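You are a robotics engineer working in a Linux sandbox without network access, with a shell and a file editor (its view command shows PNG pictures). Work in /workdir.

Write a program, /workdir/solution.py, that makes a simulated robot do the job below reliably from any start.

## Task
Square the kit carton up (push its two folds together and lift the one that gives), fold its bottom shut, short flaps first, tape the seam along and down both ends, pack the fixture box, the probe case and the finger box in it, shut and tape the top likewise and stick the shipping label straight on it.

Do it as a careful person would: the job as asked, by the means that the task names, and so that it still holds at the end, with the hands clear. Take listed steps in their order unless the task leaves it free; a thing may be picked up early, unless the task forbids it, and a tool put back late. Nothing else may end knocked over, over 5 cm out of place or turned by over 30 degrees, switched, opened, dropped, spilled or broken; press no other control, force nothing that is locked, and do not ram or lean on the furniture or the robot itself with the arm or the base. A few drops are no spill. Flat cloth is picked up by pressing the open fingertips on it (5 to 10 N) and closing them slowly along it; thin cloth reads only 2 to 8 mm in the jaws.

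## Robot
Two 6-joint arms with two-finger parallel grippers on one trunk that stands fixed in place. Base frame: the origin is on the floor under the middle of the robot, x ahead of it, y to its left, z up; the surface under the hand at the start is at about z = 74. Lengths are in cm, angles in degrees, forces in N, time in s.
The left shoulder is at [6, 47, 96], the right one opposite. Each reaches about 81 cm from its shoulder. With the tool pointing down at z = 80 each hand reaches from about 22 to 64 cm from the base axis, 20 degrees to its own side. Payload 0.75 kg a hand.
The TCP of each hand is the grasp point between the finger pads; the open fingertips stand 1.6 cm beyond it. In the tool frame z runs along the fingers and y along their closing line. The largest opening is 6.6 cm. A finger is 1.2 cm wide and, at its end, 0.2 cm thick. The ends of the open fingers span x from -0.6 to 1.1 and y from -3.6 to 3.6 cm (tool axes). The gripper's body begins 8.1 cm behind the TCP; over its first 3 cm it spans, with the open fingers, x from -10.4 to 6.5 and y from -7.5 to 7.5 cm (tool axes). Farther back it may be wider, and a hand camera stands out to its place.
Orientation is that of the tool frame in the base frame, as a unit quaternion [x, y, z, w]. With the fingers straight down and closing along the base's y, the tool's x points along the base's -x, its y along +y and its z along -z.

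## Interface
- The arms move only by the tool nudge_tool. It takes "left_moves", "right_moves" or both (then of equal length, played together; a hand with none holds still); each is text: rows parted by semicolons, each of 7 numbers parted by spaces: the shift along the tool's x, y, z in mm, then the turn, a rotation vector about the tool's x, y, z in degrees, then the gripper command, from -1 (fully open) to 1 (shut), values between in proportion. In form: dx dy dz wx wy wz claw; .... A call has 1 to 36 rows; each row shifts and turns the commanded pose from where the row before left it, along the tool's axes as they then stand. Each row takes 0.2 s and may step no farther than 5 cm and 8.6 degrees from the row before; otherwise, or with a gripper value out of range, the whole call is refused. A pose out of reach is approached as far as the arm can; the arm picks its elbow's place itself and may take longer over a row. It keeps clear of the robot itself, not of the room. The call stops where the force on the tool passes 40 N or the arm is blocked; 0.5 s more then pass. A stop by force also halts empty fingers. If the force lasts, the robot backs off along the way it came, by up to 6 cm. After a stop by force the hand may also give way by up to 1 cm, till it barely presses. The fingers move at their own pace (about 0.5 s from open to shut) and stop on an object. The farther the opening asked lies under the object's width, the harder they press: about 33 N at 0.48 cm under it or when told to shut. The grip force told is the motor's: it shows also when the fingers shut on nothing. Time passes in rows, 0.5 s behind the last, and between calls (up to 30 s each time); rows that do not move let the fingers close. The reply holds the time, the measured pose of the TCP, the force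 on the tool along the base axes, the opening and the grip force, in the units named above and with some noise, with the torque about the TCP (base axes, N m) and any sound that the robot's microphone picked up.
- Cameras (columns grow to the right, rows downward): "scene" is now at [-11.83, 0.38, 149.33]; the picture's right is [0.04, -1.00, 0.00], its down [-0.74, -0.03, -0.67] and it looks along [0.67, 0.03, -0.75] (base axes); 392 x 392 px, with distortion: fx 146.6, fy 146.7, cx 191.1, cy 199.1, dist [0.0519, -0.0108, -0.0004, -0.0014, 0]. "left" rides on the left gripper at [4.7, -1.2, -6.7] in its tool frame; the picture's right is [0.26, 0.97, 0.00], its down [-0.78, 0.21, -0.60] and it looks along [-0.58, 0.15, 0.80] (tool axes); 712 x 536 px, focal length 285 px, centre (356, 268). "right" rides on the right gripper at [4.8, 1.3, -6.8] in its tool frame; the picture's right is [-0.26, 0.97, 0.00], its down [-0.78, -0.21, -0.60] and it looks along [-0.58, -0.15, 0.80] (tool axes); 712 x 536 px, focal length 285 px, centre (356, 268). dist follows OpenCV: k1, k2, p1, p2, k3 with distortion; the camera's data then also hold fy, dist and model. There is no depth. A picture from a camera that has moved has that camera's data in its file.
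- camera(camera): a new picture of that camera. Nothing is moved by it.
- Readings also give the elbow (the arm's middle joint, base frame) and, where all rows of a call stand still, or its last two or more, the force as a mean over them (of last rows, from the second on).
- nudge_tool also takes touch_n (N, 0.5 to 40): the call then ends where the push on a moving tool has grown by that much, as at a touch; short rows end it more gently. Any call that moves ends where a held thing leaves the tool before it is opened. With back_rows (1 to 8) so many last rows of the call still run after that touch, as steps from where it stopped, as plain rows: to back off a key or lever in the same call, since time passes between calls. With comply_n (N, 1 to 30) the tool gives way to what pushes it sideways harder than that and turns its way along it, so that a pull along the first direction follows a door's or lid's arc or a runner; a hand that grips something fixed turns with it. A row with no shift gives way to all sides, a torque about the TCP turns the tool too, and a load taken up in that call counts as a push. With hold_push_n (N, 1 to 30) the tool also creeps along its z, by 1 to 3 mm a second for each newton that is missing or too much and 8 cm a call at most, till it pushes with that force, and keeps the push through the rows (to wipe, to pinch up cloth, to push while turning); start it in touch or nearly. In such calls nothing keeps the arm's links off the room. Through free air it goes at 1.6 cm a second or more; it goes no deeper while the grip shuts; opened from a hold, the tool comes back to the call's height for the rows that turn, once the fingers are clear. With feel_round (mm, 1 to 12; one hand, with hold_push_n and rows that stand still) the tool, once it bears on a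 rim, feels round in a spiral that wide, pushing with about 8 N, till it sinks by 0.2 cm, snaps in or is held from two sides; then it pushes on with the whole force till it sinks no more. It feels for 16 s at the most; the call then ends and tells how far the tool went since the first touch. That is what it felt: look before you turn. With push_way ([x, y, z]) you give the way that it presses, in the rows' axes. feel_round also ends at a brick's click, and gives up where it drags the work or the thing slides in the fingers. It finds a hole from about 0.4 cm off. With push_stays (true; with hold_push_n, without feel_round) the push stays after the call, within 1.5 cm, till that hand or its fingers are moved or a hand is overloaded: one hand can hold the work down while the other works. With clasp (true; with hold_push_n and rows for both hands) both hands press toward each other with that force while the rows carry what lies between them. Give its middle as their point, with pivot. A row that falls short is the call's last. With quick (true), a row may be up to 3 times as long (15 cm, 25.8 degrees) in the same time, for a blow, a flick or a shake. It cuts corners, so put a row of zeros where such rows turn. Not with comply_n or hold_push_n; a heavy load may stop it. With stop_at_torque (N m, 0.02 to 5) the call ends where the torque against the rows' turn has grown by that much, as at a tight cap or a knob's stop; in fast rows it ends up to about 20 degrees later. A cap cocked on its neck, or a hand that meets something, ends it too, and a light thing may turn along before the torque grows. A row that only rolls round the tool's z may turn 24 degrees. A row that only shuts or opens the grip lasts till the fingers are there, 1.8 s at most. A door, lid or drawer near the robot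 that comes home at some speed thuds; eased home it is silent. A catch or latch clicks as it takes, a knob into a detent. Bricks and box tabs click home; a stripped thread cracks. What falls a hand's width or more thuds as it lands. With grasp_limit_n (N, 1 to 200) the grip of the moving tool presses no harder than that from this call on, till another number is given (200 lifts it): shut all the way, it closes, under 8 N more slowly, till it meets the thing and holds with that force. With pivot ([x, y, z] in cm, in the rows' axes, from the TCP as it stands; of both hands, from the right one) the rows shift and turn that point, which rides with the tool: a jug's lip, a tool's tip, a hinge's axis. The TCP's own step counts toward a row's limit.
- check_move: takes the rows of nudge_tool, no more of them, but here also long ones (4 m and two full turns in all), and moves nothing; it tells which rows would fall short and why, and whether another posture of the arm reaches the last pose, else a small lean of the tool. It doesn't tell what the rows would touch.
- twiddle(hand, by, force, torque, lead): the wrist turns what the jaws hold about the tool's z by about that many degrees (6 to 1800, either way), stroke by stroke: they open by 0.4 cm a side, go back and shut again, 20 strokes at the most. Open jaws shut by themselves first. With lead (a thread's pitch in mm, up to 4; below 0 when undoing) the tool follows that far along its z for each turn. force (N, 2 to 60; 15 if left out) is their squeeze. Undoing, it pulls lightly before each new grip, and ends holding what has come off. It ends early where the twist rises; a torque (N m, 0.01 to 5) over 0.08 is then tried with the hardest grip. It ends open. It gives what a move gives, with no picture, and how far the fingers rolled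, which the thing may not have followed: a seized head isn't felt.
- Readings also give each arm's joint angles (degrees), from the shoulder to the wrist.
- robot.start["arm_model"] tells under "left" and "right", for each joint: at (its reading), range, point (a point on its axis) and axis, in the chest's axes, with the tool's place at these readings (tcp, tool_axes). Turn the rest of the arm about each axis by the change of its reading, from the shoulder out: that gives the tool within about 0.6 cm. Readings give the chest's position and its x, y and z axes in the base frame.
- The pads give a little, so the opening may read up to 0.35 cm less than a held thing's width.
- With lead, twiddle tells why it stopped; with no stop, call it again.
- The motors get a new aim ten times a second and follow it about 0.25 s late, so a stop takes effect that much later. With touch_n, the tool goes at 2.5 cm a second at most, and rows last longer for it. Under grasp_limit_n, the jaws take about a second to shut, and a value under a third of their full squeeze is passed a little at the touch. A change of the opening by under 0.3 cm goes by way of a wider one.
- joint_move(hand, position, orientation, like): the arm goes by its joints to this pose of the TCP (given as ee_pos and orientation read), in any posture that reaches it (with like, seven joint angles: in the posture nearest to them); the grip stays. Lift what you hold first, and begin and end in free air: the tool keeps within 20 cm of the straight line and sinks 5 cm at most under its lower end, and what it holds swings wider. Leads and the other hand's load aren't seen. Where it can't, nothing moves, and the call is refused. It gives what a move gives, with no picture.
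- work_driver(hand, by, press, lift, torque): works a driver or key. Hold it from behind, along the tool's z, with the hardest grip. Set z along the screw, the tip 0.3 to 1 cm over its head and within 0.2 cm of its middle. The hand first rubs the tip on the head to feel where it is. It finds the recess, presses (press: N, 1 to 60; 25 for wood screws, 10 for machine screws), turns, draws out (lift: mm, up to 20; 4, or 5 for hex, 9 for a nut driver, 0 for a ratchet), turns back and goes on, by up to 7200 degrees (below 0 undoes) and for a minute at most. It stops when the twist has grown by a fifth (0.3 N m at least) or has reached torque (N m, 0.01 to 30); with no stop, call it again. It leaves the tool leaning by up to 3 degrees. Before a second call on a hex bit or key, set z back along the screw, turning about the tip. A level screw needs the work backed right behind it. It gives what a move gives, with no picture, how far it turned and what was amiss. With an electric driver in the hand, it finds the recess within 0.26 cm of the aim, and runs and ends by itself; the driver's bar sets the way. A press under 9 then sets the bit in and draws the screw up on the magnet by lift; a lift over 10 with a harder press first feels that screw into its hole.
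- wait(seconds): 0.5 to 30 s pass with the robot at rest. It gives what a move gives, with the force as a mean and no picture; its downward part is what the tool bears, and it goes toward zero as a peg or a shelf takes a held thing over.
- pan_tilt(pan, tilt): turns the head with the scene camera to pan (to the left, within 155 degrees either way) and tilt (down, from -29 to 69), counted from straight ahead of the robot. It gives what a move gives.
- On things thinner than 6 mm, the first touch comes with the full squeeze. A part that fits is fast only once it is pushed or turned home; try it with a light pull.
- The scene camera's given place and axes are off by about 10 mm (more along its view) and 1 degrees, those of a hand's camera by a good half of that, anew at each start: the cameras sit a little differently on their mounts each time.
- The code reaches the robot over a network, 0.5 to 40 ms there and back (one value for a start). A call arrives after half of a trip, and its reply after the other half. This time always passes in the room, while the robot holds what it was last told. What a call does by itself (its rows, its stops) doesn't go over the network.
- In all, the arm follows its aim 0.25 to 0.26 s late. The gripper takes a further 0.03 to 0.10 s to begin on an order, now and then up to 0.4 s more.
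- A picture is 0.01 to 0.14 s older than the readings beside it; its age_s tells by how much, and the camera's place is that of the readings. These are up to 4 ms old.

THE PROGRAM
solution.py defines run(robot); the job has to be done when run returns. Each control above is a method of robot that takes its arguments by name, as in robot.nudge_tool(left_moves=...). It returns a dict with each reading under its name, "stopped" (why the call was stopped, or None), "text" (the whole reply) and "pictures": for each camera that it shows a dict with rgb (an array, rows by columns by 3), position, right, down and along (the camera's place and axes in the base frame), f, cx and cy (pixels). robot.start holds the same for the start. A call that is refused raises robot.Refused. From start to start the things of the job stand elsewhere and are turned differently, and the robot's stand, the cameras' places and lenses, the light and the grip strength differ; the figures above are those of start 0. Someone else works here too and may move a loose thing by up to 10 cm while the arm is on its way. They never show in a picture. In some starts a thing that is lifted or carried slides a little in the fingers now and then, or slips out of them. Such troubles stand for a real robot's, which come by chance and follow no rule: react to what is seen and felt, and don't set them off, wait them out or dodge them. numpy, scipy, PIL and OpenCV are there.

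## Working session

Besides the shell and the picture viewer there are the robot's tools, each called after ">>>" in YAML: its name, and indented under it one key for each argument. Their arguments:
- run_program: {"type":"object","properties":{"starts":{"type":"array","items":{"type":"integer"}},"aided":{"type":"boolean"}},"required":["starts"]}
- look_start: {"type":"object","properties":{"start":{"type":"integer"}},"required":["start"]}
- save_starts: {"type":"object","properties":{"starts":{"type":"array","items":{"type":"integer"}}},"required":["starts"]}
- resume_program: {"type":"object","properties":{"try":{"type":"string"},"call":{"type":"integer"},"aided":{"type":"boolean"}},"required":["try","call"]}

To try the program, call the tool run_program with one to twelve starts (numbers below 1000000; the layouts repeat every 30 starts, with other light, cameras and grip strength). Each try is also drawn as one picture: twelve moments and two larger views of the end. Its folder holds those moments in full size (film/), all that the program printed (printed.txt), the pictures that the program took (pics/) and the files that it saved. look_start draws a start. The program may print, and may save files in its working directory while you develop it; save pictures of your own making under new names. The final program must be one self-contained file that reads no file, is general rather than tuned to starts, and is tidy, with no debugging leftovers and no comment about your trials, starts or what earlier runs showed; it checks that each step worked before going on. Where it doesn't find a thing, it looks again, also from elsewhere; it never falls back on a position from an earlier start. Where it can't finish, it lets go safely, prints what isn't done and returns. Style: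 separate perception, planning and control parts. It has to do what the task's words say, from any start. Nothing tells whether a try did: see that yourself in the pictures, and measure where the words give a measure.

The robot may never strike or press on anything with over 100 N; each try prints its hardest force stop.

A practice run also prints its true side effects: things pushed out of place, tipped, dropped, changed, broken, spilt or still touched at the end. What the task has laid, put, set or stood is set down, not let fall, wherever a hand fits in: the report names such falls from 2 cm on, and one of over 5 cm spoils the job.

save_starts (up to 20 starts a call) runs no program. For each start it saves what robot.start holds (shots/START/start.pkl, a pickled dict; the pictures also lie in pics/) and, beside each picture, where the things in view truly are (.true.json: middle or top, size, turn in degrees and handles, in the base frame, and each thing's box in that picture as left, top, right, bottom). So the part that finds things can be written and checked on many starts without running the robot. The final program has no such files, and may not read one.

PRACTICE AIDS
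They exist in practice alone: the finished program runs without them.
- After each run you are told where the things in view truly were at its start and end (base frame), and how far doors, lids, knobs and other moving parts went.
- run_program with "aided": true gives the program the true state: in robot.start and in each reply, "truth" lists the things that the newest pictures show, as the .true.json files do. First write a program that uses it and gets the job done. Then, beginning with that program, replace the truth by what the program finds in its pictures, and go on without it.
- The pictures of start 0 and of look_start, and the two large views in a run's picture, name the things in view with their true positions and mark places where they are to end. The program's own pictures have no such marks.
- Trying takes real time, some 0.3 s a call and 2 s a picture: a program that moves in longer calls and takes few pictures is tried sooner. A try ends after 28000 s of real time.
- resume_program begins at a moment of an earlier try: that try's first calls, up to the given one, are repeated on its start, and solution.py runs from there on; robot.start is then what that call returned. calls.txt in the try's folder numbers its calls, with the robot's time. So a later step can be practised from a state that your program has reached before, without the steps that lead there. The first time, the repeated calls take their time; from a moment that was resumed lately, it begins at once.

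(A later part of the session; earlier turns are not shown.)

```bash
cd /workdir && ls && ls src runs | head -150 && cat mk.sh && wc -l src/*.py
```

```text
__pycache__
dry.py
last.sh
lib.py
mk.sh
pics
py.sh
res.sh
runs
see.sh
sheet.py
shots
solution.py
src
start0
tile.py
v
runs:
002_start1
003_start0
005_start0
005_start1
006_start0
007_start0
008_start0
008_start3
009_start0
010_start0
011_start0
012_start0
013_start0
014_start0
015_start0
016_start0
017_start0
018_start0
019_start0
020_start0
021_start0
022_start0
023_start0
024_start0
025_start0
026_start0
027_start0
028_start0
029_start0
030_start0
031_start0
032_start0
033_start0
034_start0
035_start0
036_start0
037_start0
038_start0
039_start0
040_start0
041_start0
042_start0
043_start0
044_start0
045_start0
046_start0
047_start0
048_start0
049_start0
050_start0
051_start0
052_start0
053_start0
054_start0
055_start0
056_start0
057_start0
057_start1
057_start14
057_start22
057_start24
057_start26

src:
base0.py
base1.py
dev.py
e1.py
e10.py
e11.py
e12.py
e13.py
e14.py
e15.py
e16.py
e17.py
e18.py
e19.py
e2.py
e20.py
e21.py
e22.py
e23.py
e24.py
e25.py
e26.py
e27.py
e28.py
e29.py
e3.py
e30.py
e4.py
e5.py
e6.py
e7.py
e8.py
e9.py
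p1_geometry.py
p2_control.py
p3_camera.py
p5_steps.py
p6_tape.py
p7_pack.py
vis0.py
#!/bin/bash
# mk.sh exp.py [checkpoint.pkl]
cd /workdir
if [ -n "$2" ]; then ST="STATE='$(base64 -w0 $2)'"; else ST="STATE=None"; fi
(cat src/p[0-9]*.py src/dev.py; echo "$ST"; cat $1) > solution.py
python3 -m py_compile solution.py
  110 src/base0.py
  132 src/base1.py
  128 src/dev.py
   25 src/e1.py
   19 src/e10.py
    9 src/e11.py
   20 src/e12.py
   22 src/e13.py
   46 src/e14.py
   25 src/e15.py
   25 src/e16.py
   21 src/e17.py
   26 src/e18.py
   19 src/e19.py
   11 src/e2.py
   12 src/e20.py
   23 src/e21.py
   18 src/e22.py
   27 src/e23.py
    9 src/e24.py
   15 src/e25.py
   18 src/e26.py
   15 src/e27.py
   16 src/e28.py
   17 src/e29.py
   22 src/e3.py
   24 src/e30.py
   25 src/e4.py
   14 src/e5.py
   18 src/e6.py
   17 src/e7.py
   14 src/e8.py
   19 src/e9.py
   99 src/p1_geometry.py
  248 src/p2_control.py
   47 src/p3_camera.py
  141 src/p5_steps.py
  100 src/p6_tape.py
   71 src/p7_pack.py
   43 src/vis0.py
 1710 total
```

```bash
cd /workdir && cat src/p0*.py src/p1_geometry.py src/p2_control.py src/p3_camera.py
```

```text
import cv2
import numpy as np
from scipy.optimize import least_squares
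from scipy.spatial.transform import Rotation

# ======================================================================================
# Geometry: poses are 4 x 4 matrices, lengths in cm, angles in degrees, forces in N
# ======================================================================================

X, Y, Z = np.eye(3)
HANDS = ("left", "right")


class Failure(Exception):
    """A step of the job could not be done."""


def unit(v):
    v = np.asarray(v, float)
    return v / np.linalg.norm(v)


def cos(angle):
    return np.cos(np.radians(angle))


def sin(angle):
    return np.sin(np.radians(angle))


def wrap(angle, period=360.0):
    return (angle + period / 2) % period - period / 2


def heading_of(v):
    return np.degrees(np.arctan2(v[1], v[0]))


def rot(axis, angle):
    return cv2.Rodrigues(unit(axis) * np.radians(angle))[0]


def turn_of(R):
    """Rotation vector of a rotation matrix, in degrees."""
    return Rotation.from_matrix(R).as_rotvec(degrees=True)


def frame(p=(0, 0, 0), R=np.eye(3)):
    T = np.eye(4)
    T[:3, :3], T[:3, 3] = R, p
    return T


def twist(v):
    """Pose from a shift and a rotation vector."""
    return frame(v[:3], cv2.Rodrigues(np.radians(np.asarray(v[3:6], float)))[0])


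def inv(T):
    return frame(-T[:3, :3].T @ T[:3, 3], T[:3, :3].T)


def apply(T, points):
    return np.asarray(points, float) @ T[:3, :3].T + T[:3, 3]


def shifted(T, by):
    return frame(by) @ T


def about(point, axis, angle):
    """The motion that turns things about a line."""
    R, point = rot(axis, angle), np.asarray(point, float)
    return frame(point - R @ point, R)


def between(A, B, s):
    turn = twist(np.r_[0, 0, 0, s * turn_of(A[:3, :3].T @ B[:3, :3])])
    return frame(A[:3, 3] + s * (B[:3, 3] - A[:3, 3]), A[:3, :3] @ turn[:3, :3])


def distance(A, B):
    """Shift and turn that part two poses."""
    return np.linalg.norm(A[:3, 3] - B[:3, 3]), np.linalg.norm(turn_of(A[:3, :3].T @ B[:3, :3]))


def pointing(heading, dip, roll=0.0):
    """Tool axes: the fingers head that way and dip below the level; at roll 0 they close level."""
    return rot(Z, heading) @ rot(Y, dip - 90) @ np.diag([-1.0, 1.0, -1.0]) @ rot(Z, roll)


FINGERTIP = np.array([0.0, 0.0, 1.6])


def tip_at(point, R, part=FINGERTIP):
    """The tool pose with axes R that puts a part of the hand at the point."""
    return frame(np.asarray(point, float) - R @ np.asarray(part, float), R)


# ======================================================================================
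# Control: the arms' model and the motion commands
# ======================================================================================

JOINTS = [0, 1, 3, 4, 5, 6]
STIFFNESS = np.array([86, 200, 160, 49, 49, 45])  # N m per radian
FRICTION = np.array([0.35, 0.6, 0.6, 0.23, 0.22, 0.4])  # degrees that a moving joint trails
SAG = np.array([0, 0.16, 0.15, 0.8, 0.5, 0])  # degrees per N m of the arm's own weight
OPEN_WIDTH = 6.6
REACH = 58.5  # from shoulder to wrist, with the elbow still bent


class Arm:
    """Kinematics, calibration and servo state of one arm. Its poses are true poses."""

    def __init__(self, name, start):
        model = start["arm_model"][name]
        chest = frame(start["chest position"], np.array(start["chest axes"]).T)
        self.name = name
        self.side = 1 if name == "left" else -1
        self.rest = np.array(model["at"])[JOINTS]
        self.limits = np.array(model["range"])[JOINTS]
        self.points = apply(chest, np.array(model["point"])[JOINTS])
        self.axes = np.array([chest[:3, :3] @ unit(model["axis"][j]) for j in JOINTS])
        self.tool = chest @ frame(model["tcp"], Rotation.from_matrix(np.array(model["tool_axes"]).T).as_matrix())
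        upright, joints, _ = self.chain(np.zeros(6))
        self.shoulder, self.upper_arm = joints[1], joints[2] - joints[1]
        self.forearm, self.hand_length = joints[4, 2] - joints[2, 2], upright[2, 3] - joints[4, 2]
        self.offset = np.zeros(6)  # true joint angles less their readings
        self.mount = np.eye(4)  # true place of the hand's camera, in the axes of its given place
        self.read(start)
        self.sent = self.reading  # the robot's commanded pose
        self.goal = self.pose
        self.goal_angles = self.angles
        self.push = np.zeros(3)  # force that the hand is to exert
        self.contact = FINGERTIP  # where it acts, in the tool frame
        self.load = np.zeros(4)  # weight of what is held, and where it acts in the tool frame
        self.slack = np.zeros(6)  # way that each joint last moved
        self.trim = np.zeros(6)
        self.claw = -1.0

    def read(self, reply):
        def get(key):
            return np.array(reply[f"{self.name}_{key}"])
        self.reading = frame(get("ee_pos"), Rotation.from_quat(get("orientation")).as_matrix())
        self.motors = get("joint angles")[JOINTS]
        self.force, self.width = get("force"), float(get("gripper_width"))

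    @property
    def angles(self):
        return self.motors + self.offset

    @property
    def pose(self):
        return self.correction(self.motors, self.offset) @ self.reading

    def correction(self, motors, offset):
        return self.forward(motors + offset) @ inv(self.forward(motors))

    def chain(self, q):
        """Tool pose, and a point and the direction of each joint's axis."""
        T, points, axes = np.eye(4), np.empty((6, 3)), np.empty((6, 3))
        for j in range(6):
            points[j], axes[j] = apply(T, self.points[j]), T[:3, :3] @ self.axes[j]
            T = T @ about(self.points[j], self.axes[j], q[j] - self.rest[j])
        return T @ self.tool, points, axes

    def forward(self, q):
        return self.chain(q)[0]

    def postures(self, goal):
        """The two sets of joint angles, with the wrist bent either way, that bring the tool nearest to a pose."""
        wrist = goal[:3, 3] - self.hand_length * goal[:3, 2] - self.shoulder
        swing, span = heading_of(wrist), np.linalg.norm(wrist)
        upper, fore = np.linalg.norm(self.upper_arm), self.forearm
        elbow = np.degrees(np.arccos(np.clip((span ** 2 - upper ** 2 - fore ** 2) / (2 * upper * fore), -1, 1)))
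        lean = np.degrees(np.arccos(wrist[2] / span)) - heading_of([upper + fore * cos(elbow), fore * sin(elbow)])
        crook = heading_of(self.upper_arm[[2, 0]])
        R = (rot(Z, swing) @ rot(Y, lean + elbow)).T @ goal[:3, :3]
        roll, bend = heading_of(R[:, 2]), np.degrees(np.arccos(np.clip(R[2, 2], -1, 1)))
        spin = heading_of((rot(Y, -bend) @ rot(Z, -roll) @ R)[:, 0])
        way = -self.side
        return [wrap(np.array([way * swing, lean - crook, elbow + crook, way * roll + flip, bend * sign, way * spin + flip]))
                for flip, sign in ((0, 1), (180, -1))]

    def inverse(self, goal, q):
        """The joint angles for a pose that lie nearest to q."""
        return min((q + wrap(other - q) for other in self.postures(goal)), key=lambda other: abs(other - q).sum())

    def margin(self, q):
        """Degrees to the nearest joint limit, stretched elbow or straight wrist."""
        return min(*(q - self.limits[:, 0]), *(self.limits[:, 1] - q), q[2] - 15, abs(q[4]))

    def lead(self, q, push):
        """How far the motors' aim must lie off q to bear weight and friction and exert the push."""
        T, points, axes = self.chain(q)

        def torques(point, force, last=5):
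            return (np.cross(point - points, force) * axes).sum(1) / 100 * (np.arange(6) <= last)
        weight = (torques((points[1] + points[2]) / 2, 7.8 * Z, 1) + torques((points[2] + points[4]) / 2, 6.9 * Z, 2)
                  + torques(apply(T, [-0.5, 0, -12]), 7.8 * Z))
        outer = torques(apply(T, self.contact), push) + torques(apply(T, self.load[1:]), self.load[0] * Z)
        return SAG * weight + np.degrees(outer / STIFFNESS) + FRICTION * self.slack + self.trim

    def row(self, goal, push):
        """Advances the goal and gives the row that commands it."""
        q = self.inverse(goal, self.goal_angles)
        self.slack = np.clip(self.slack + (q - self.goal_angles) / 0.15, -1, 1)
        self.goal, self.goal_angles, self.push = goal, q, push
        aim = self.forward(q - self.offset + self.lead(q, push))
        shift, turn = distance(self.sent, aim)
        step = inv(self.sent) @ between(self.sent, aim, min(1, 4.9 / (shift + 1e-9), 8.5 / (turn + 1e-9)))
        numbers = np.r_[10 * step[:3, 3], turn_of(step[:3, :3])].round(3)
        self.sent = self.sent @ twist(np.r_[numbers[:3] / 10, numbers[3:]])
        return " ".join(f"{v:.3f}" for v in [*numbers, self.claw])

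    def posture_for(self, path):
        """The joint angles at the start of a path from which it is followed most safely."""
        def merit(q):
            least = self.margin(q)
            start = q
            for A, B in zip(path, path[1:]):
                count = int(max(np.divide(distance(A, B), (3, 6)))) + 1
                for k in range(count):
                    q = self.inverse(between(A, B, (k + 1) / count), q)
                    least = min(least, self.margin(q))
            return min(least, 15) - 5 * (start[4] * self.goal_angles[4] < 0)
        return max(self.postures(path[0]), key=merit)

    def raised(self, pose, height):
        """The pose lifted to at least that height, and drawn in if it would be out of reach there."""
        pose = shifted(pose, max(0, height - pose[2, 3]) * Z)
        wrist = pose[:3, 3] - self.hand_length * pose[:3, 2] - self.shoulder
        excess = np.linalg.norm(wrist[:2]) - np.sqrt(max(REACH ** 2 - wrist[2] ** 2, 0))
        return shifted(pose, -max(0, excess) * unit(wrist * [1, 1, 0]))

    def swing_to(self, end):
        """A path that runs straight in the joints' angles."""
        start = self.goal_angles
        count = int(abs(end - start).max() / 2) + 1
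        path = [self.forward(start + (end - start) * k / count) for k in range(count + 1)]
        kept = path[:1]
        for pose, after in zip(path[1:], path[2:]):
            if max(np.divide(distance(kept[-1], after), (3, 6))) > 1:
                kept.append(pose)
        return kept[1:] + path[-1:]

    def restart(self):
        """Takes up the place where a stopped call left the hand."""
        self.sent, self.goal, self.goal_angles = self.reading, self.pose, self.angles
        self.push, self.slack, self.trim = np.zeros(3), np.zeros(6), np.zeros(6)


class Motion:
    """Moves the hands along paths of poses and keeps the readings up to date."""

    def __init__(self, robot):
        self.robot = robot
        self.arms = {name: Arm(name, robot.start) for name in HANDS}
        self.left, self.right = self.arms["left"], self.arms["right"]
        self.reply = robot.start

    def call(self, control, **arguments):
        self.reply = getattr(self.robot, control)(**arguments)
        for arm in self.arms.values():
            arm.read(self.reply)
        return self.reply

    def jump(self, arm, q):
        """Moves an arm by its joints, which also makes the robot's commanded pose known. Needs free air."""
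        arm.restart()
        motors = q - arm.offset + arm.lead(q, np.zeros(3))
        arm.sent, arm.goal, arm.goal_angles = arm.forward(motors), arm.forward(q), q
        self.call("joint_move", hand=arm.name, position=arm.sent[:3, 3].tolist(), like=np.insert(motors, 2, 0).tolist(),
                  orientation=Rotation.from_matrix(arm.sent[:3, :3]).as_quat().tolist())

    def travel(self, height, **paths):
        """Brings hands, up and over at that height, to the first poses of the paths that they are to follow next."""
        ends = {}
        for name, path in paths.items():
            arm = self.arms[name]
            path = [w[0] if isinstance(w, tuple) else w for w in (path if isinstance(path, list) else [path])]
            ends[name] = path[0], arm.posture_for([arm.raised(path[0], height)] + path)
        self.move(**{name: self.arms[name].raised(self.arms[name].goal, height) for name in paths})
        for name, (_, q) in ends.items():
            if q[4] * self.arms[name].goal_angles[4] < 0:
                self.jump(self.arms[name], q)
        self.move(**{name: self.arms[name].swing_to(q) for name, (_, q) in ends.items()})
        self.move(**{name: first for name, (first, _) in ends.items()}, step=2)
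        self.settle(*(self.arms[name] for name in paths))

    def move(self, left=None, right=None, step=3.0, turn=6.0, rest=0, **options):
        """Plays the hands' paths together; gives False if the robot stopped on the way.

        A path is a waypoint or a list of them; a waypoint is a pose, or a pose and the force to exert there.
        """
        paths = {}
        for arm, path in ((self.left, left), (self.right, right)):
            if path is not None:
                path = path if isinstance(path, list) else [path]
                paths[arm] = [(arm.goal, arm.push)] + [w if isinstance(w, tuple) else (w, np.zeros(3)) for w in path]
        ticks = []
        for i in range(1, max(map(len, paths.values()))):
            legs = {arm: (path[min(i, len(path)) - 1], path[min(i, len(path) - 1)]) for arm, path in paths.items()}
            count = max(max(*np.divide(distance(A, B), (step, turn)), np.linalg.norm(np.subtract(f, g)) / 5)
                        for (A, f), (B, g) in legs.values())
            for s in np.linspace(0, 1, max(1, int(np.ceil(count - 1e-6))) + 1)[1:]:
                ticks.append({arm: (between(A, B, s), (1 - s) * np.asarray(f) + s * np.asarray(g))
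                              for arm, ((A, f), (B, g)) in legs.items()})
        ticks += ticks[-1:] * rest
        for first in range(0, len(ticks), 36):
            rows = {f"{arm.name}_moves": "; ".join(arm.row(*tick[arm]) for tick in ticks[first:first + 36])
                    for arm in paths}
            reply = self.call("nudge_tool", **rows, **options)
            if reply["stopped"] or "out of reach" in reply["text"]:
                for arm in paths:
                    arm.restart()
                return False
        return True

    def go(self, arm, path, **options):
        return self.move(**{arm.name: path}, **options)

    def set_opening(self, arm, width):
        """The opening that the fingers take with the hand's next move."""
        arm.claw = float(np.clip(1 - 2 * width / OPEN_WIDTH, -1, 1))

    def grip(self, arm, width, **options):
        self.set_opening(arm, width)
        self.go(arm, (arm.goal, arm.push), rest=3, **options)

    def settle(self, *arms, within=0.2):
        """Trims out what the servo model misses, so that free hands stand at their goals."""
        for _ in range(4):
            off = [arm for arm in arms if max(np.divide(distance(arm.pose, arm.goal), (1, 5))) > within]
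            if not off:
                return
            for arm in off:
                error = arm.goal_angles - arm.inverse(arm.pose, arm.goal_angles)
                way = np.sign(error) * (abs(error) > 0.1)
                arm.trim += np.where(way * arm.slack < 0, 0.5, 1.0) * np.clip(error, -3, 3) * abs(way)
                arm.slack = np.where(way != 0, way, arm.slack)
            self.move(**{arm.name: arm.goal for arm in off}, rest=1)

    def picture(self, camera):
        return self.robot.camera(camera=camera)["pictures"][camera]


# ======================================================================================
# Perception: cameras and outlines
# ======================================================================================


class View:
    """A picture together with the camera that took it."""

    def __init__(self, picture, arm=None):
        self.rgb = np.asarray(picture["rgb"])
        self.K = np.array([[picture["f"], 0, picture["cx"]], [0, picture.get("fy", picture["f"]), picture["cy"]],
                           [0, 0, 1]])
        self.lens = np.array(picture.get("dist", np.zeros(5)), float)
        axes = np.array([picture["right"], picture["down"], picture["along"]]).T
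        self.given = frame(picture["position"], Rotation.from_matrix(axes).as_matrix())
        self.arm, self.motors = arm, None if arm is None else arm.motors
        self.pose = self.given if arm is None else self.pose_with(arm.offset, arm.mount)

    def pose_with(self, offset, mount):
        return self.arm.correction(self.motors, offset) @ self.given @ mount

    def rays(self, pixels):
        """Unit directions, in the camera's axes."""
        flat = cv2.undistortPoints(np.asarray(pixels, float).reshape(-1, 1, 2), self.K, self.lens)[:, 0]
        rays = np.c_[flat, np.ones(len(flat))]
        return rays / np.linalg.norm(rays, axis=1, keepdims=True)

    def project(self, points):
        """Pixels of points; those behind or far beside the camera land outside the picture."""
        local = apply(inv(self.pose), np.reshape(points, (-1, 3)))
        ahead = local[:, 2] > 0.4 * np.linalg.norm(local[:, :2], axis=1)
        local[~ahead] = Z
        pixels = cv2.projectPoints(local, np.zeros(3), np.zeros(3), self.K, self.lens)[0][:, 0]
        return np.where(ahead[:, None], pixels, -1000.0)

    def on_level(self, pixels, height):
        """Where the pixels' rays meet a level plane."""
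        ways = self.rays(pixels) @ self.pose[:3, :3].T
        return self.pose[:3, 3] + ways * ((height - self.pose[2, 3]) / np.minimum(ways[:, 2], -1e-3))[:, None]

    def unrolled(self, plane, half_x, half_y, per_cm):
        """The picture as it lies on the xy plane of a pose; columns run along x and rows along y."""
        xs, ys = np.meshgrid(*[np.arange(-round(h * per_cm), round(h * per_cm) + 1) / per_cm for h in (half_x, half_y)])
        pixels = self.project(apply(plane, np.stack([xs, ys, 0 * xs], -1))).reshape(*xs.shape, 2)
        return cv2.remap(self.rgb, pixels.astype(np.float32), None, cv2.INTER_LINEAR)

cat: 'src/p0*.py': No such file or directory
```

```bash
cd /workdir && cat src/p5_steps.py src/p6_tape.py src/p7_pack.py
```

```text
# ======================================================================================
# Planning: the steps of the job. A carton's place is a frame on the table under its middle, y along the seam.
# ======================================================================================

TABLE = 74.0
HALF_LENGTH, HALF_WIDTH, CARD, FLAP = 12.0, 8.5, 0.35, 8.5
LONG_HINGE, SHORT_HINGE = 5.07, 4.7  # from the walls' middle
MIDDLE = frame([45, -6, TABLE])
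TAPING_PLACE = frame([39, -12, TABLE], rot(Z, 17))
HEEL, TOE = np.array([0.6, 0, 1.6]), np.array([-0.6, 0, 1.6])  # the fingertips' edges on and off the camera's side


def square_up(m, flat):
    """Squeezes the folds of the flat carton together, so that the right one rises, and carries it to the middle."""
    def hands(angle, force, place, dip=74, lift=0):
        low = np.array([0, HALF_LENGTH, CARD])
        high = low + rot(X, -lift) @ [0, -2 * HALF_LENGTH - 2 * HALF_WIDTH * cos(angle), 2 * HALF_WIDTH * sin(angle)]
        squeeze = force * place[:3, :3] @ unit(high - low)
        fold = low + [0, 1.2 * sin(dip) + angle / 90 * CARD, np.interp(angle, [20, 40], [-CARD, -0.1])]
        left = place @ tip_at(fold, pointing(-90, dip), HEEL)
        right = place @ tip_at(high + 0.3 * Z, pointing(90, np.interp(angle, [20, 90], [78, 92])), [-0.75, 0, 1.1])
        return (left, squeeze * [1, 1, 0] - np.interp(angle, [0, 20, 40], [4, 3, 0]) * Z), (right, -squeeze)
    along = flat[:3, 1]
    (left, _), (right, _) = hands(2, 0, flat)
    for arm in m.arms.values():
        m.set_opening(arm, OPEN_WIDTH)
    m.travel(TABLE + 20, left=shifted(left, 0.8 * along + 2 * Z), right=shifted(right, 2 * Z - along))
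    m.move((shifted(left, 0.6 * along), -3 * Z), shifted(right, -0.6 * along), step=0.5)
    m.move(*hands(2, 10, flat), step=0.3)
    for angle, force in ((2, 22), (6, 22), (12, 20), (20, 16), (30, 12), (45, 7)):
        m.move(*hands(angle, force, flat), step=0.3 if angle < 25 else 0.8, turn=3)
    stages = [hands(45, 4, flat, 74, 2), hands(50, 4, MIDDLE, 40, 2)] + [hands(a, 3, MIDDLE, 38, 1) for a in (65, 80, 90)]
    m.move(*map(list, zip(*stages)), step=0.8, turn=3)


def lock_square(m):
    """Holds the squared carton down and starts a short flap, whose edges then keep the walls from springing back."""
    left, right = m.left, m.right
    roof = 2 * (HALF_WIDTH + CARD)
    m.go(right, [(about(apply(right.goal, [-0.75, 0, 1.1]), X, -20) @ right.goal, right.push)], step=0.5, turn=3)
    m.go(right, (right.goal, Y - 10 * Z), rest=1)
    press = MIDDLE @ tip_at([0, 7.5, roof - 0.2], pointing(-90, 50), HEEL)
    m.go(left, [shifted(left.goal, [0, 2, 3]), shifted(left.goal, [0, 4, 20]), shifted(press, 2 * Z)], step=2)
    m.go(left, (press, -14 * Z), step=0.5, rest=1)
    m.go(right, shifted(right.goal, [0, -2, 4]), step=1)

    def finger(angle, gap=0.0):
        turn = rot(Z, -angle)
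        point = [-SHORT_HINGE, -HALF_LENGTH, HALF_WIDTH] + turn @ [-5.5, -0.6 - gap, 0]
        return MIDDLE @ tip_at(point, pointing(70, 25)), turn @ (3 * Y * (gap == 0))
    fold = [finger(0, 2)] + [finger(angle) for angle in range(0, 81, 10)]
    m.set_opening(right, 0)
    m.travel(TABLE + 22, right=[finger(0, 4)] + fold)
    m.go(right, fold, step=0.8)
    m.go(right, [finger(40, 1), finger(10, 5)], step=1.5)
    m.go(left, shifted(left.goal, 3 * Z), step=1)


def quarter_turn(m, place, below, beyond, target):
    """Clasps the carton by its ends and tips it away from the robot. It reaches so far below and beyond its middle."""
    def hands(share, gap=0.0, lift=0.0):
        angle = 90 * share
        middle = shifted(between(place, target, share), (below * cos(angle) + beyond * sin(angle) + lift) * Z)
        body = middle @ frame(R=rot(Y, angle))
        return [(body @ tip_at([-1.2, side * (HALF_LENGTH + CARD + gap), 1.2], rot(Y, -45) @ pointing(-90 * side, 33), TOE),
                 -side * middle[:3, 1] * (8 if gap == 0 else 0)) for side in (1, -1)]
    stages = [hands(0, 3), hands(0, 0.5), hands(0), hands(0)] + [hands(k / 10, lift=1.5) for k in range(11)]
    stages += [hands(1, lift=0.1), hands(1, 0.3), hands(1, 3)]
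    left, right = map(list, zip(*stages))
    m.set_opening(m.left, 0)
    m.set_opening(m.right, OPEN_WIDTH)
    m.travel(TABLE + below + 12, left=left, right=right)
    m.move(left[1:4], right[1:4], step=0.6)
    m.move(left[4:-3], right[4:-3], step=1.5, turn=4)
    m.move(left[-3:], right[-3:], step=0.5)


def play(m, *stages, **options):
    """Moves both hands through stages, each a pair of waypoints."""
    return m.move(*map(list, zip(*stages)), **options)


def fold_short_flaps(m, place, hinge, skew):
    """Bends both short flaps right in, so that they spring back no farther than level, and carries the carton on.

    The walls wedge the bent flaps; a squeeze toward the two sharp corners (skew) frees them.
    """
    def outside(lean, depth, gap=0.0, force=0.0, down=0.0, skew=0.0, at=place):
        return [(at @ tip_at([side * skew, side * (HALF_LENGTH + CARD + gap), hinge - depth],
                             rot(X, -side * lean) @ pointing(0, 90), [0, side * OPEN_WIDTH / 2, 1.6]),
                 at[:3, :3] @ [-side * force * skew / HALF_LENGTH, -side * force, -down]) for side in (1, -1)]

    def inside(lean, force):
        return [(place @ tip_at([0, side * (HALF_LENGTH - CARD), hinge],
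                                rot(X, -side * lean) @ pointing(0, 90), [0, -side * OPEN_WIDTH / 2, -3.4]),
                 side * force * place[:3, 1]) for side in (1, -1)]
    bend = [outside(45, 1.5, 6.5), outside(45, 1.5, 2, 6), outside(45, 1.5, 0, 10), outside(30, 1.8, 0, 5, 3),
            outside(30, 5.8, 0.3, 0, 5), inside(22, 7), inside(14, 10)]
    for arm in m.arms.values():
        m.set_opening(arm, OPEN_WIDTH)
    left, right = map(list, zip(*bend))
    m.travel(TABLE + hinge + 3, left=left, right=right)
    play(m, *bend[1:], step=0.8, turn=3)
    show(m, 'bent')
    play(m, inside(22, 0), outside(30, 5.8, 1.2), outside(30, 1, 1.2), outside(35, 1.3, 1.2, skew=skew), step=1.5)
    play(m, *[outside(35, 1.3, 0, force, 1, skew) for force in (3, 6, 10)], step=0.4, rest=2)
    show(m, 'freed')
    play(m, outside(30, 1.5, 0, 5, skew=skew), outside(30, 1.3, 0, 5, skew=skew, at=TAPING_PLACE), step=0.8, turn=3)
    play(m, outside(30, 1.5, 0.5, skew=skew, at=TAPING_PLACE), outside(35, 1.5, 2, skew=skew, at=TAPING_PLACE),
         outside(35, -3, 6, at=TAPING_PLACE), step=1, turn=3)


def fold_long_flaps(m, place, hinge, spread=0):
    """The right hand folds the near long flap; the left backs the carton, folds the far one and then holds both."""
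    def on_flap(side, angle, radius, y, gap, moment):
        turn = rot(Y, -side * angle)
        force = (gap == 0) * np.interp(angle, [0, 12, 90], [0.2, 0.8, 1]) * moment / radius
        return [side * HALF_WIDTH, y, hinge] + turn @ [side * (CARD + gap), 0, radius], place[:3, :3] @ turn @ X * -side * force

    def near(angle, gap=0.0, moment=45):
        point, force = on_flap(-1, angle, 6.3, -0.5, gap, moment)
        return place @ tip_at(point, pointing(0, 50), TOE if angle < 50 else HEEL), force

    def far(angle, gap=0.0, moment=50, radius=5.4, y=9, dip=50):
        point, force = on_flap(1, angle, radius, y, gap, moment)
        return place @ tip_at(point, pointing(-90, dip), HEEL + [0, OPEN_WIDTH / 2, 0]), force

    def backing(angle, gap=0.0):
        return far(angle, gap, 45, 6.3, 1.5, 46)
    m.travel(TABLE + hinge + 15, left=[backing(-spread, 2), backing(14), far(-spread, 1), far(45), far(90)],
             right=[near(-spread, 2), near(45), near(90)])
    angles = ((-spread, -spread), (12 - spread, 8 - spread), (25, 14), (35, 14), (45, 12), (55, 8), (70, 3))
    play(m, *[(backing(b), near(a)) for a, b in angles],
         (backing(0, 1), near(80)), (backing(-spread / 2, 2), near(90)), step=0.7)
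    show(m, 'near')
    m.move(far(-spread / 2, 1), near(90, moment=80), step=1.5)
    m.go(m.left, [far(angle) for angle in range(0, 91, 10)] + [far(90, moment=85)], step=0.7, rest=1)
    show(m, 'far')
    m.go(m.right, [shifted(m.right.goal, 3 * Z), shifted(m.right.goal, place[:3, :3] @ [-2, -6, 8])], step=1.5)




# The gun's frame: x to the nose, z along the roll's axle. It is held across the handle, next to the roll.
GUN_GRIP = frame([-4.6, -1.65, 0], pointing(0, 90))
GUN_WEIGHT, GUN_MASS_CENTRE = 3.3, np.array([2.0, 0, 0])
ROLLER, ROLLER_RADIUS, BLADE = np.array([13.9, -5.1, 0]), 1.2, np.array([12.55, -2.7, 0])
ROLL_RIM, PLATE_EDGE = np.array([3.3, 6.2, -2.4]), np.array([3.3, 2.1, -2.9])
TAB, TAPE_PULL = 5.0, 1.0


def tipping_path(arm, gun, grip):
    """Hand poses that roll the lying gun up on its rim; lifted flat, it would swivel in the jaws."""
    spot = apply(gun, ROLL_RIM)
    turn = wrap(heading_of(spot - arm.shoulder) + 48 - heading_of(gun[:3, 0]))
    path = []
    for share in np.linspace(0, 1, 9):
        pose = tip_at(spot, rot(Z, share * turn) @ gun[:3, :3] @ rot(X, -65 * share), ROLL_RIM)
        path.append(shifted(pose, (TABLE - apply(pose, [ROLL_RIM, PLATE_EDGE])[:, 2].min()) * Z) @ grip)
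    return path


def gun_axes(tilt):
    """The gun nose down over the seam; at a tilt under 90 its handle leans ahead."""
    return rot(X, tilt - 90) @ np.array([-Z, -Y, -X]).T


def gun_hand(place, grip, y, z, tilt):
    """The hand's pose with the roller's axle at y, z."""
    return place @ tip_at([0, y, z], gun_axes(tilt), ROLLER) @ grip


def take_gun(m, gun, place, top):
    """Picks the gun up and holds it nose down before the carton's right end."""
    arm = m.right
    path = tipping_path(arm, gun, GUN_GRIP)
    m.set_opening(arm, 4.5)
    m.travel(TABLE + 28, right=[shifted(path[0], 6 * Z), path[0]])
    m.go(arm, path[0], step=1)
    m.settle(arm)
    m.grip(arm, 0)
    arm.load, arm.contact = np.r_[GUN_WEIGHT, apply(inv(GUN_GRIP), GUN_MASS_CENTRE)], apply(inv(GUN_GRIP), ROLLER)
    m.go(arm, path[1:], step=1.5, turn=4)
    m.go(arm, arm.raised(arm.goal, TABLE + 26), step=2, turn=3)
    ready = min(arm.postures(gun_hand(place, GUN_GRIP, -17, top + 2, 85)), key=lambda q: q[3])
    m.go(arm, arm.swing_to(ready), step=2, turn=5)
    m.settle(arm)


def return_gun(m, gun, grip):
    arm = m.right
    path = tipping_path(arm, gun, grip)
    m.go(arm, arm.swing_to(arm.inverse(arm.raised(path[-1], TABLE + 26), arm.goal_angles)), step=2, turn=5)
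    m.go(arm, shifted(path[-1], 1.5 * Z), step=2)
    m.go(arm, path[::-1], step=0.8, turn=4)
    arm.load, arm.contact = np.zeros(4), FINGERTIP
    m.grip(arm, 4.5)
    m.go(arm, shifted(arm.goal, 8 * Z), step=1.5)


def lay_tape(m, place, grip, top):
    """Rolls the tape up the right end, along the seam and down the left end, and tips the blade in to cut it."""
    def at(y, z, slope, tilt, press, pull=TAPE_PULL, gap=0.0):
        normal, ahead = np.array([0, sin(slope), cos(slope)]), np.array([0, cos(slope), -sin(slope)])
        _, y, z = [0, y, z] + (ROLLER_RADIUS + gap) * normal
        return gun_hand(place, grip, y, z, tilt), place[:3, :3] @ (pull * ahead - press * normal)
    left, right = m.left, m.right
    end, first, last = HALF_LENGTH + CARD, top - 6.5, top - 4.3
    m.go(right, at(-end, first, -90, 85, 0, 0, 2), step=1.5)
    m.settle(right)
    m.go(right, at(-end, first, -90, 85, 8, 0), step=0.5, rest=3)
    show(m, 'wall', ['right'])
    for k in range(1,10):
        m.go(right, at(-end, first+.4*k, -90, 85, 8));log(m.robot.n,apply(inv(place)@right.pose@inv(grip),ROLLER)-[0,0,top])
    m.go(right, [at(-end, top - 2, -90, 85, 7), at(-end, top - 1.2, -90, 86, 1), at(-end, top, -90, 88, 0, gap=0.6),
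                 at(-end, top + ROLLER_RADIUS + 0.6, -90, 92, 0, gap=0.2)], step=0.5, turn=3)
    show(m, 'above', ['right'])
    m.go(right, at(-end + 0.8, top, 0, 95, 0, gap=0.6), step=0.5, turn=3)
    show(m, 'over', ['right'])
    m.go(right, [at(-end + 1, top, 0, 95, 7), at(1, top, 0, 97, 8)], step=0.5, turn=3)
    show(m, 'half')
    hold = place @ tip_at([6.8, 10.5, top], pointing(-137, 32), HEEL)
    m.go(left, shifted(left.goal, 2.5 * Z), step=1)
    m.set_opening(left, 0)
    m.go(left, shifted(hold, 2.5 * Z), step=1.5)
    m.go(left, (hold, -14 * Z), step=0.6, rest=1)
    m.go(right, [at(end - 3, top, 0, 88, 8), at(end - 1.5, top, 0, 84, 6), at(end, top, 0, 80, 1), at(end + 2, top, 0, 70, 0)],
         step=0.5, turn=3)
    show(m, 'beyond', ['right'])
    m.go(right, [at(end, top - 1.2, 90, 42, 0, gap=0.8), at(end, top - 1.5, 90, 34, 8)], step=0.5, turn=3, rest=3)
    m.go(right, at(end, last, 90, 36, 8), step=0.5, turn=3)
    show(m, 'down')
    for tilt in range(42, 67, 4):
        gap = max(0, (gun_axes(tilt) @ (ROLLER - BLADE))[1] - ROLLER_RADIUS)
        m.go(right, at(end, last + 0.3, 90, tilt, 8, 0, gap), step=0.5, turn=3, rest=1)
        if "snap" in m.reply["text"]:
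            break
    show(m, 'cut %d' % tilt, ['right'])
    m.go(right, [at(end, last + 0.8, 90, tilt, 0, 0, 1.2), at(end, top + 4, 90, 70, 0, 0, 1.5)], step=1)
    m.go(right, gun_hand(place, grip, -12, top + 4, 85), step=2)
    m.go(left, shifted(left.goal, 4 * Z), step=1)


FLOOR, RIM = 0.8, 5.2 + LONG_HINGE + FLAP  # heights in the upright carton
PACKING_PLACE = frame([38, 0, TABLE])


class Box:
    """A box to be packed: the hand that takes it, its size, and where its underside's middle goes in the carton."""

    def __init__(self, name, hand, size, berth, heading, dip, lean):
        self.name, self.hand, self.size = name, hand, np.array(size)
        self.grip = tip_at([0, 0, max(0.8, size[2] - 2.4)], pointing(0, dip))
        self.berth = frame(np.add(berth, size[1] / 2 * abs(sin(lean)) * Z), rot(Y, lean) @ rot(Z, heading))


BOXES = [Box("probe case", "left", (10.5, 4.2, 2.8), (-2.9, 0, FLOOR), -90, 80, 15),
         Box("finger box", "right", (8, 5, 3.4), (2.9, 0, FLOOR), 90, 80, -15),
         Box("fixture box", "left", (9.5, 5.5, 4.5), (2.4, 0, FLOOR + 3.4), 0, 72, 0)]


def spread_flaps(m, place, hinge):
    """Bends the long top flaps outward, out of the hands' way."""
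    def hands(angle, radius=6.3, gap=0.0, moment=0.0):
        stage = []
        for side in (1, -1):
            turn = rot(Y, side * angle)
            point = [side * HALF_WIDTH, 0, hinge] + turn @ [-side * (0.5 + gap), 0, radius]
            stage.append((place @ tip_at(point, pointing(-80 * side, 62)), place[:3, :3] @ turn @ X * side * moment / radius))
        return stage
    stages = [hands(0, 11, 2), hands(0, gap=2), hands(0, moment=10)] + [hands(a, moment=40) for a in (12, 25, 40)]
    stages += [hands(20), hands(10, gap=1.5), hands(0, 11, 2)]
    for arm in m.arms.values():
        m.set_opening(arm, 0)
    left, right = map(list, zip(*stages))
    m.travel(TABLE + hinge + 13, left=left, right=right)
    play(m, *stages[1:6], step=0.8)
    show(m, 'spread')
    play(m, *stages[6:], step=1.5)


def box_grasp(arm, box, foot):
    """The best pose from which to grip the box: from either end, and leaning sideways if it stands far off."""
    def merit(choice):
        flip, lean, pose = choice
        return min(15, max(min(arm.margin(q), arm.margin(arm.inverse(shifted(pose, 7 * Z), q)))
                           for q in arm.postures(pose) if q[4] > 0)) - abs(lean) / 2
    return max(((flip, lean, foot @ frame(R=rot(Z, flip)) @ about(box.size[2] / 2 * Z, X, lean) @ box.grip)
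                for flip in (0, 180) for lean in (0, 8, -8, 16, -16)), key=merit)[2]


def pack_box(m, box, foot, place):
    arm = m.arms[box.hand]
    grasp = box_grasp(arm, box, foot)
    m.set_opening(arm, OPEN_WIDTH)
    m.travel(TABLE + RIM + 6, **{arm.name: [shifted(grasp, 6 * Z), grasp]})
    m.go(arm, grasp, step=1)
    m.grip(arm, 0)
    show(m, 'gripped', [arm.name])
    down = place @ box.berth @ box.grip
    above = shifted(down, (TABLE + RIM + 5.5 - down[2, 3]) * Z)
    m.go(arm, shifted(grasp, 6 * Z), step=1.5)
    m.travel(above[2, 3], **{arm.name: [above, down]})
    if arm.width < 1:
        return False
    m.go(arm, shifted(down, 2 * Z), step=1.5)
    m.go(arm, shifted(down, 0.1 * Z), step=0.5, rest=1)
    show(m, 'down', [arm.name])
    m.grip(arm, box.size[1] + 0.9)
    m.go(arm, shifted(down, 4 * Z), step=1)
    m.go(arm, above, step=2)
    return True
```

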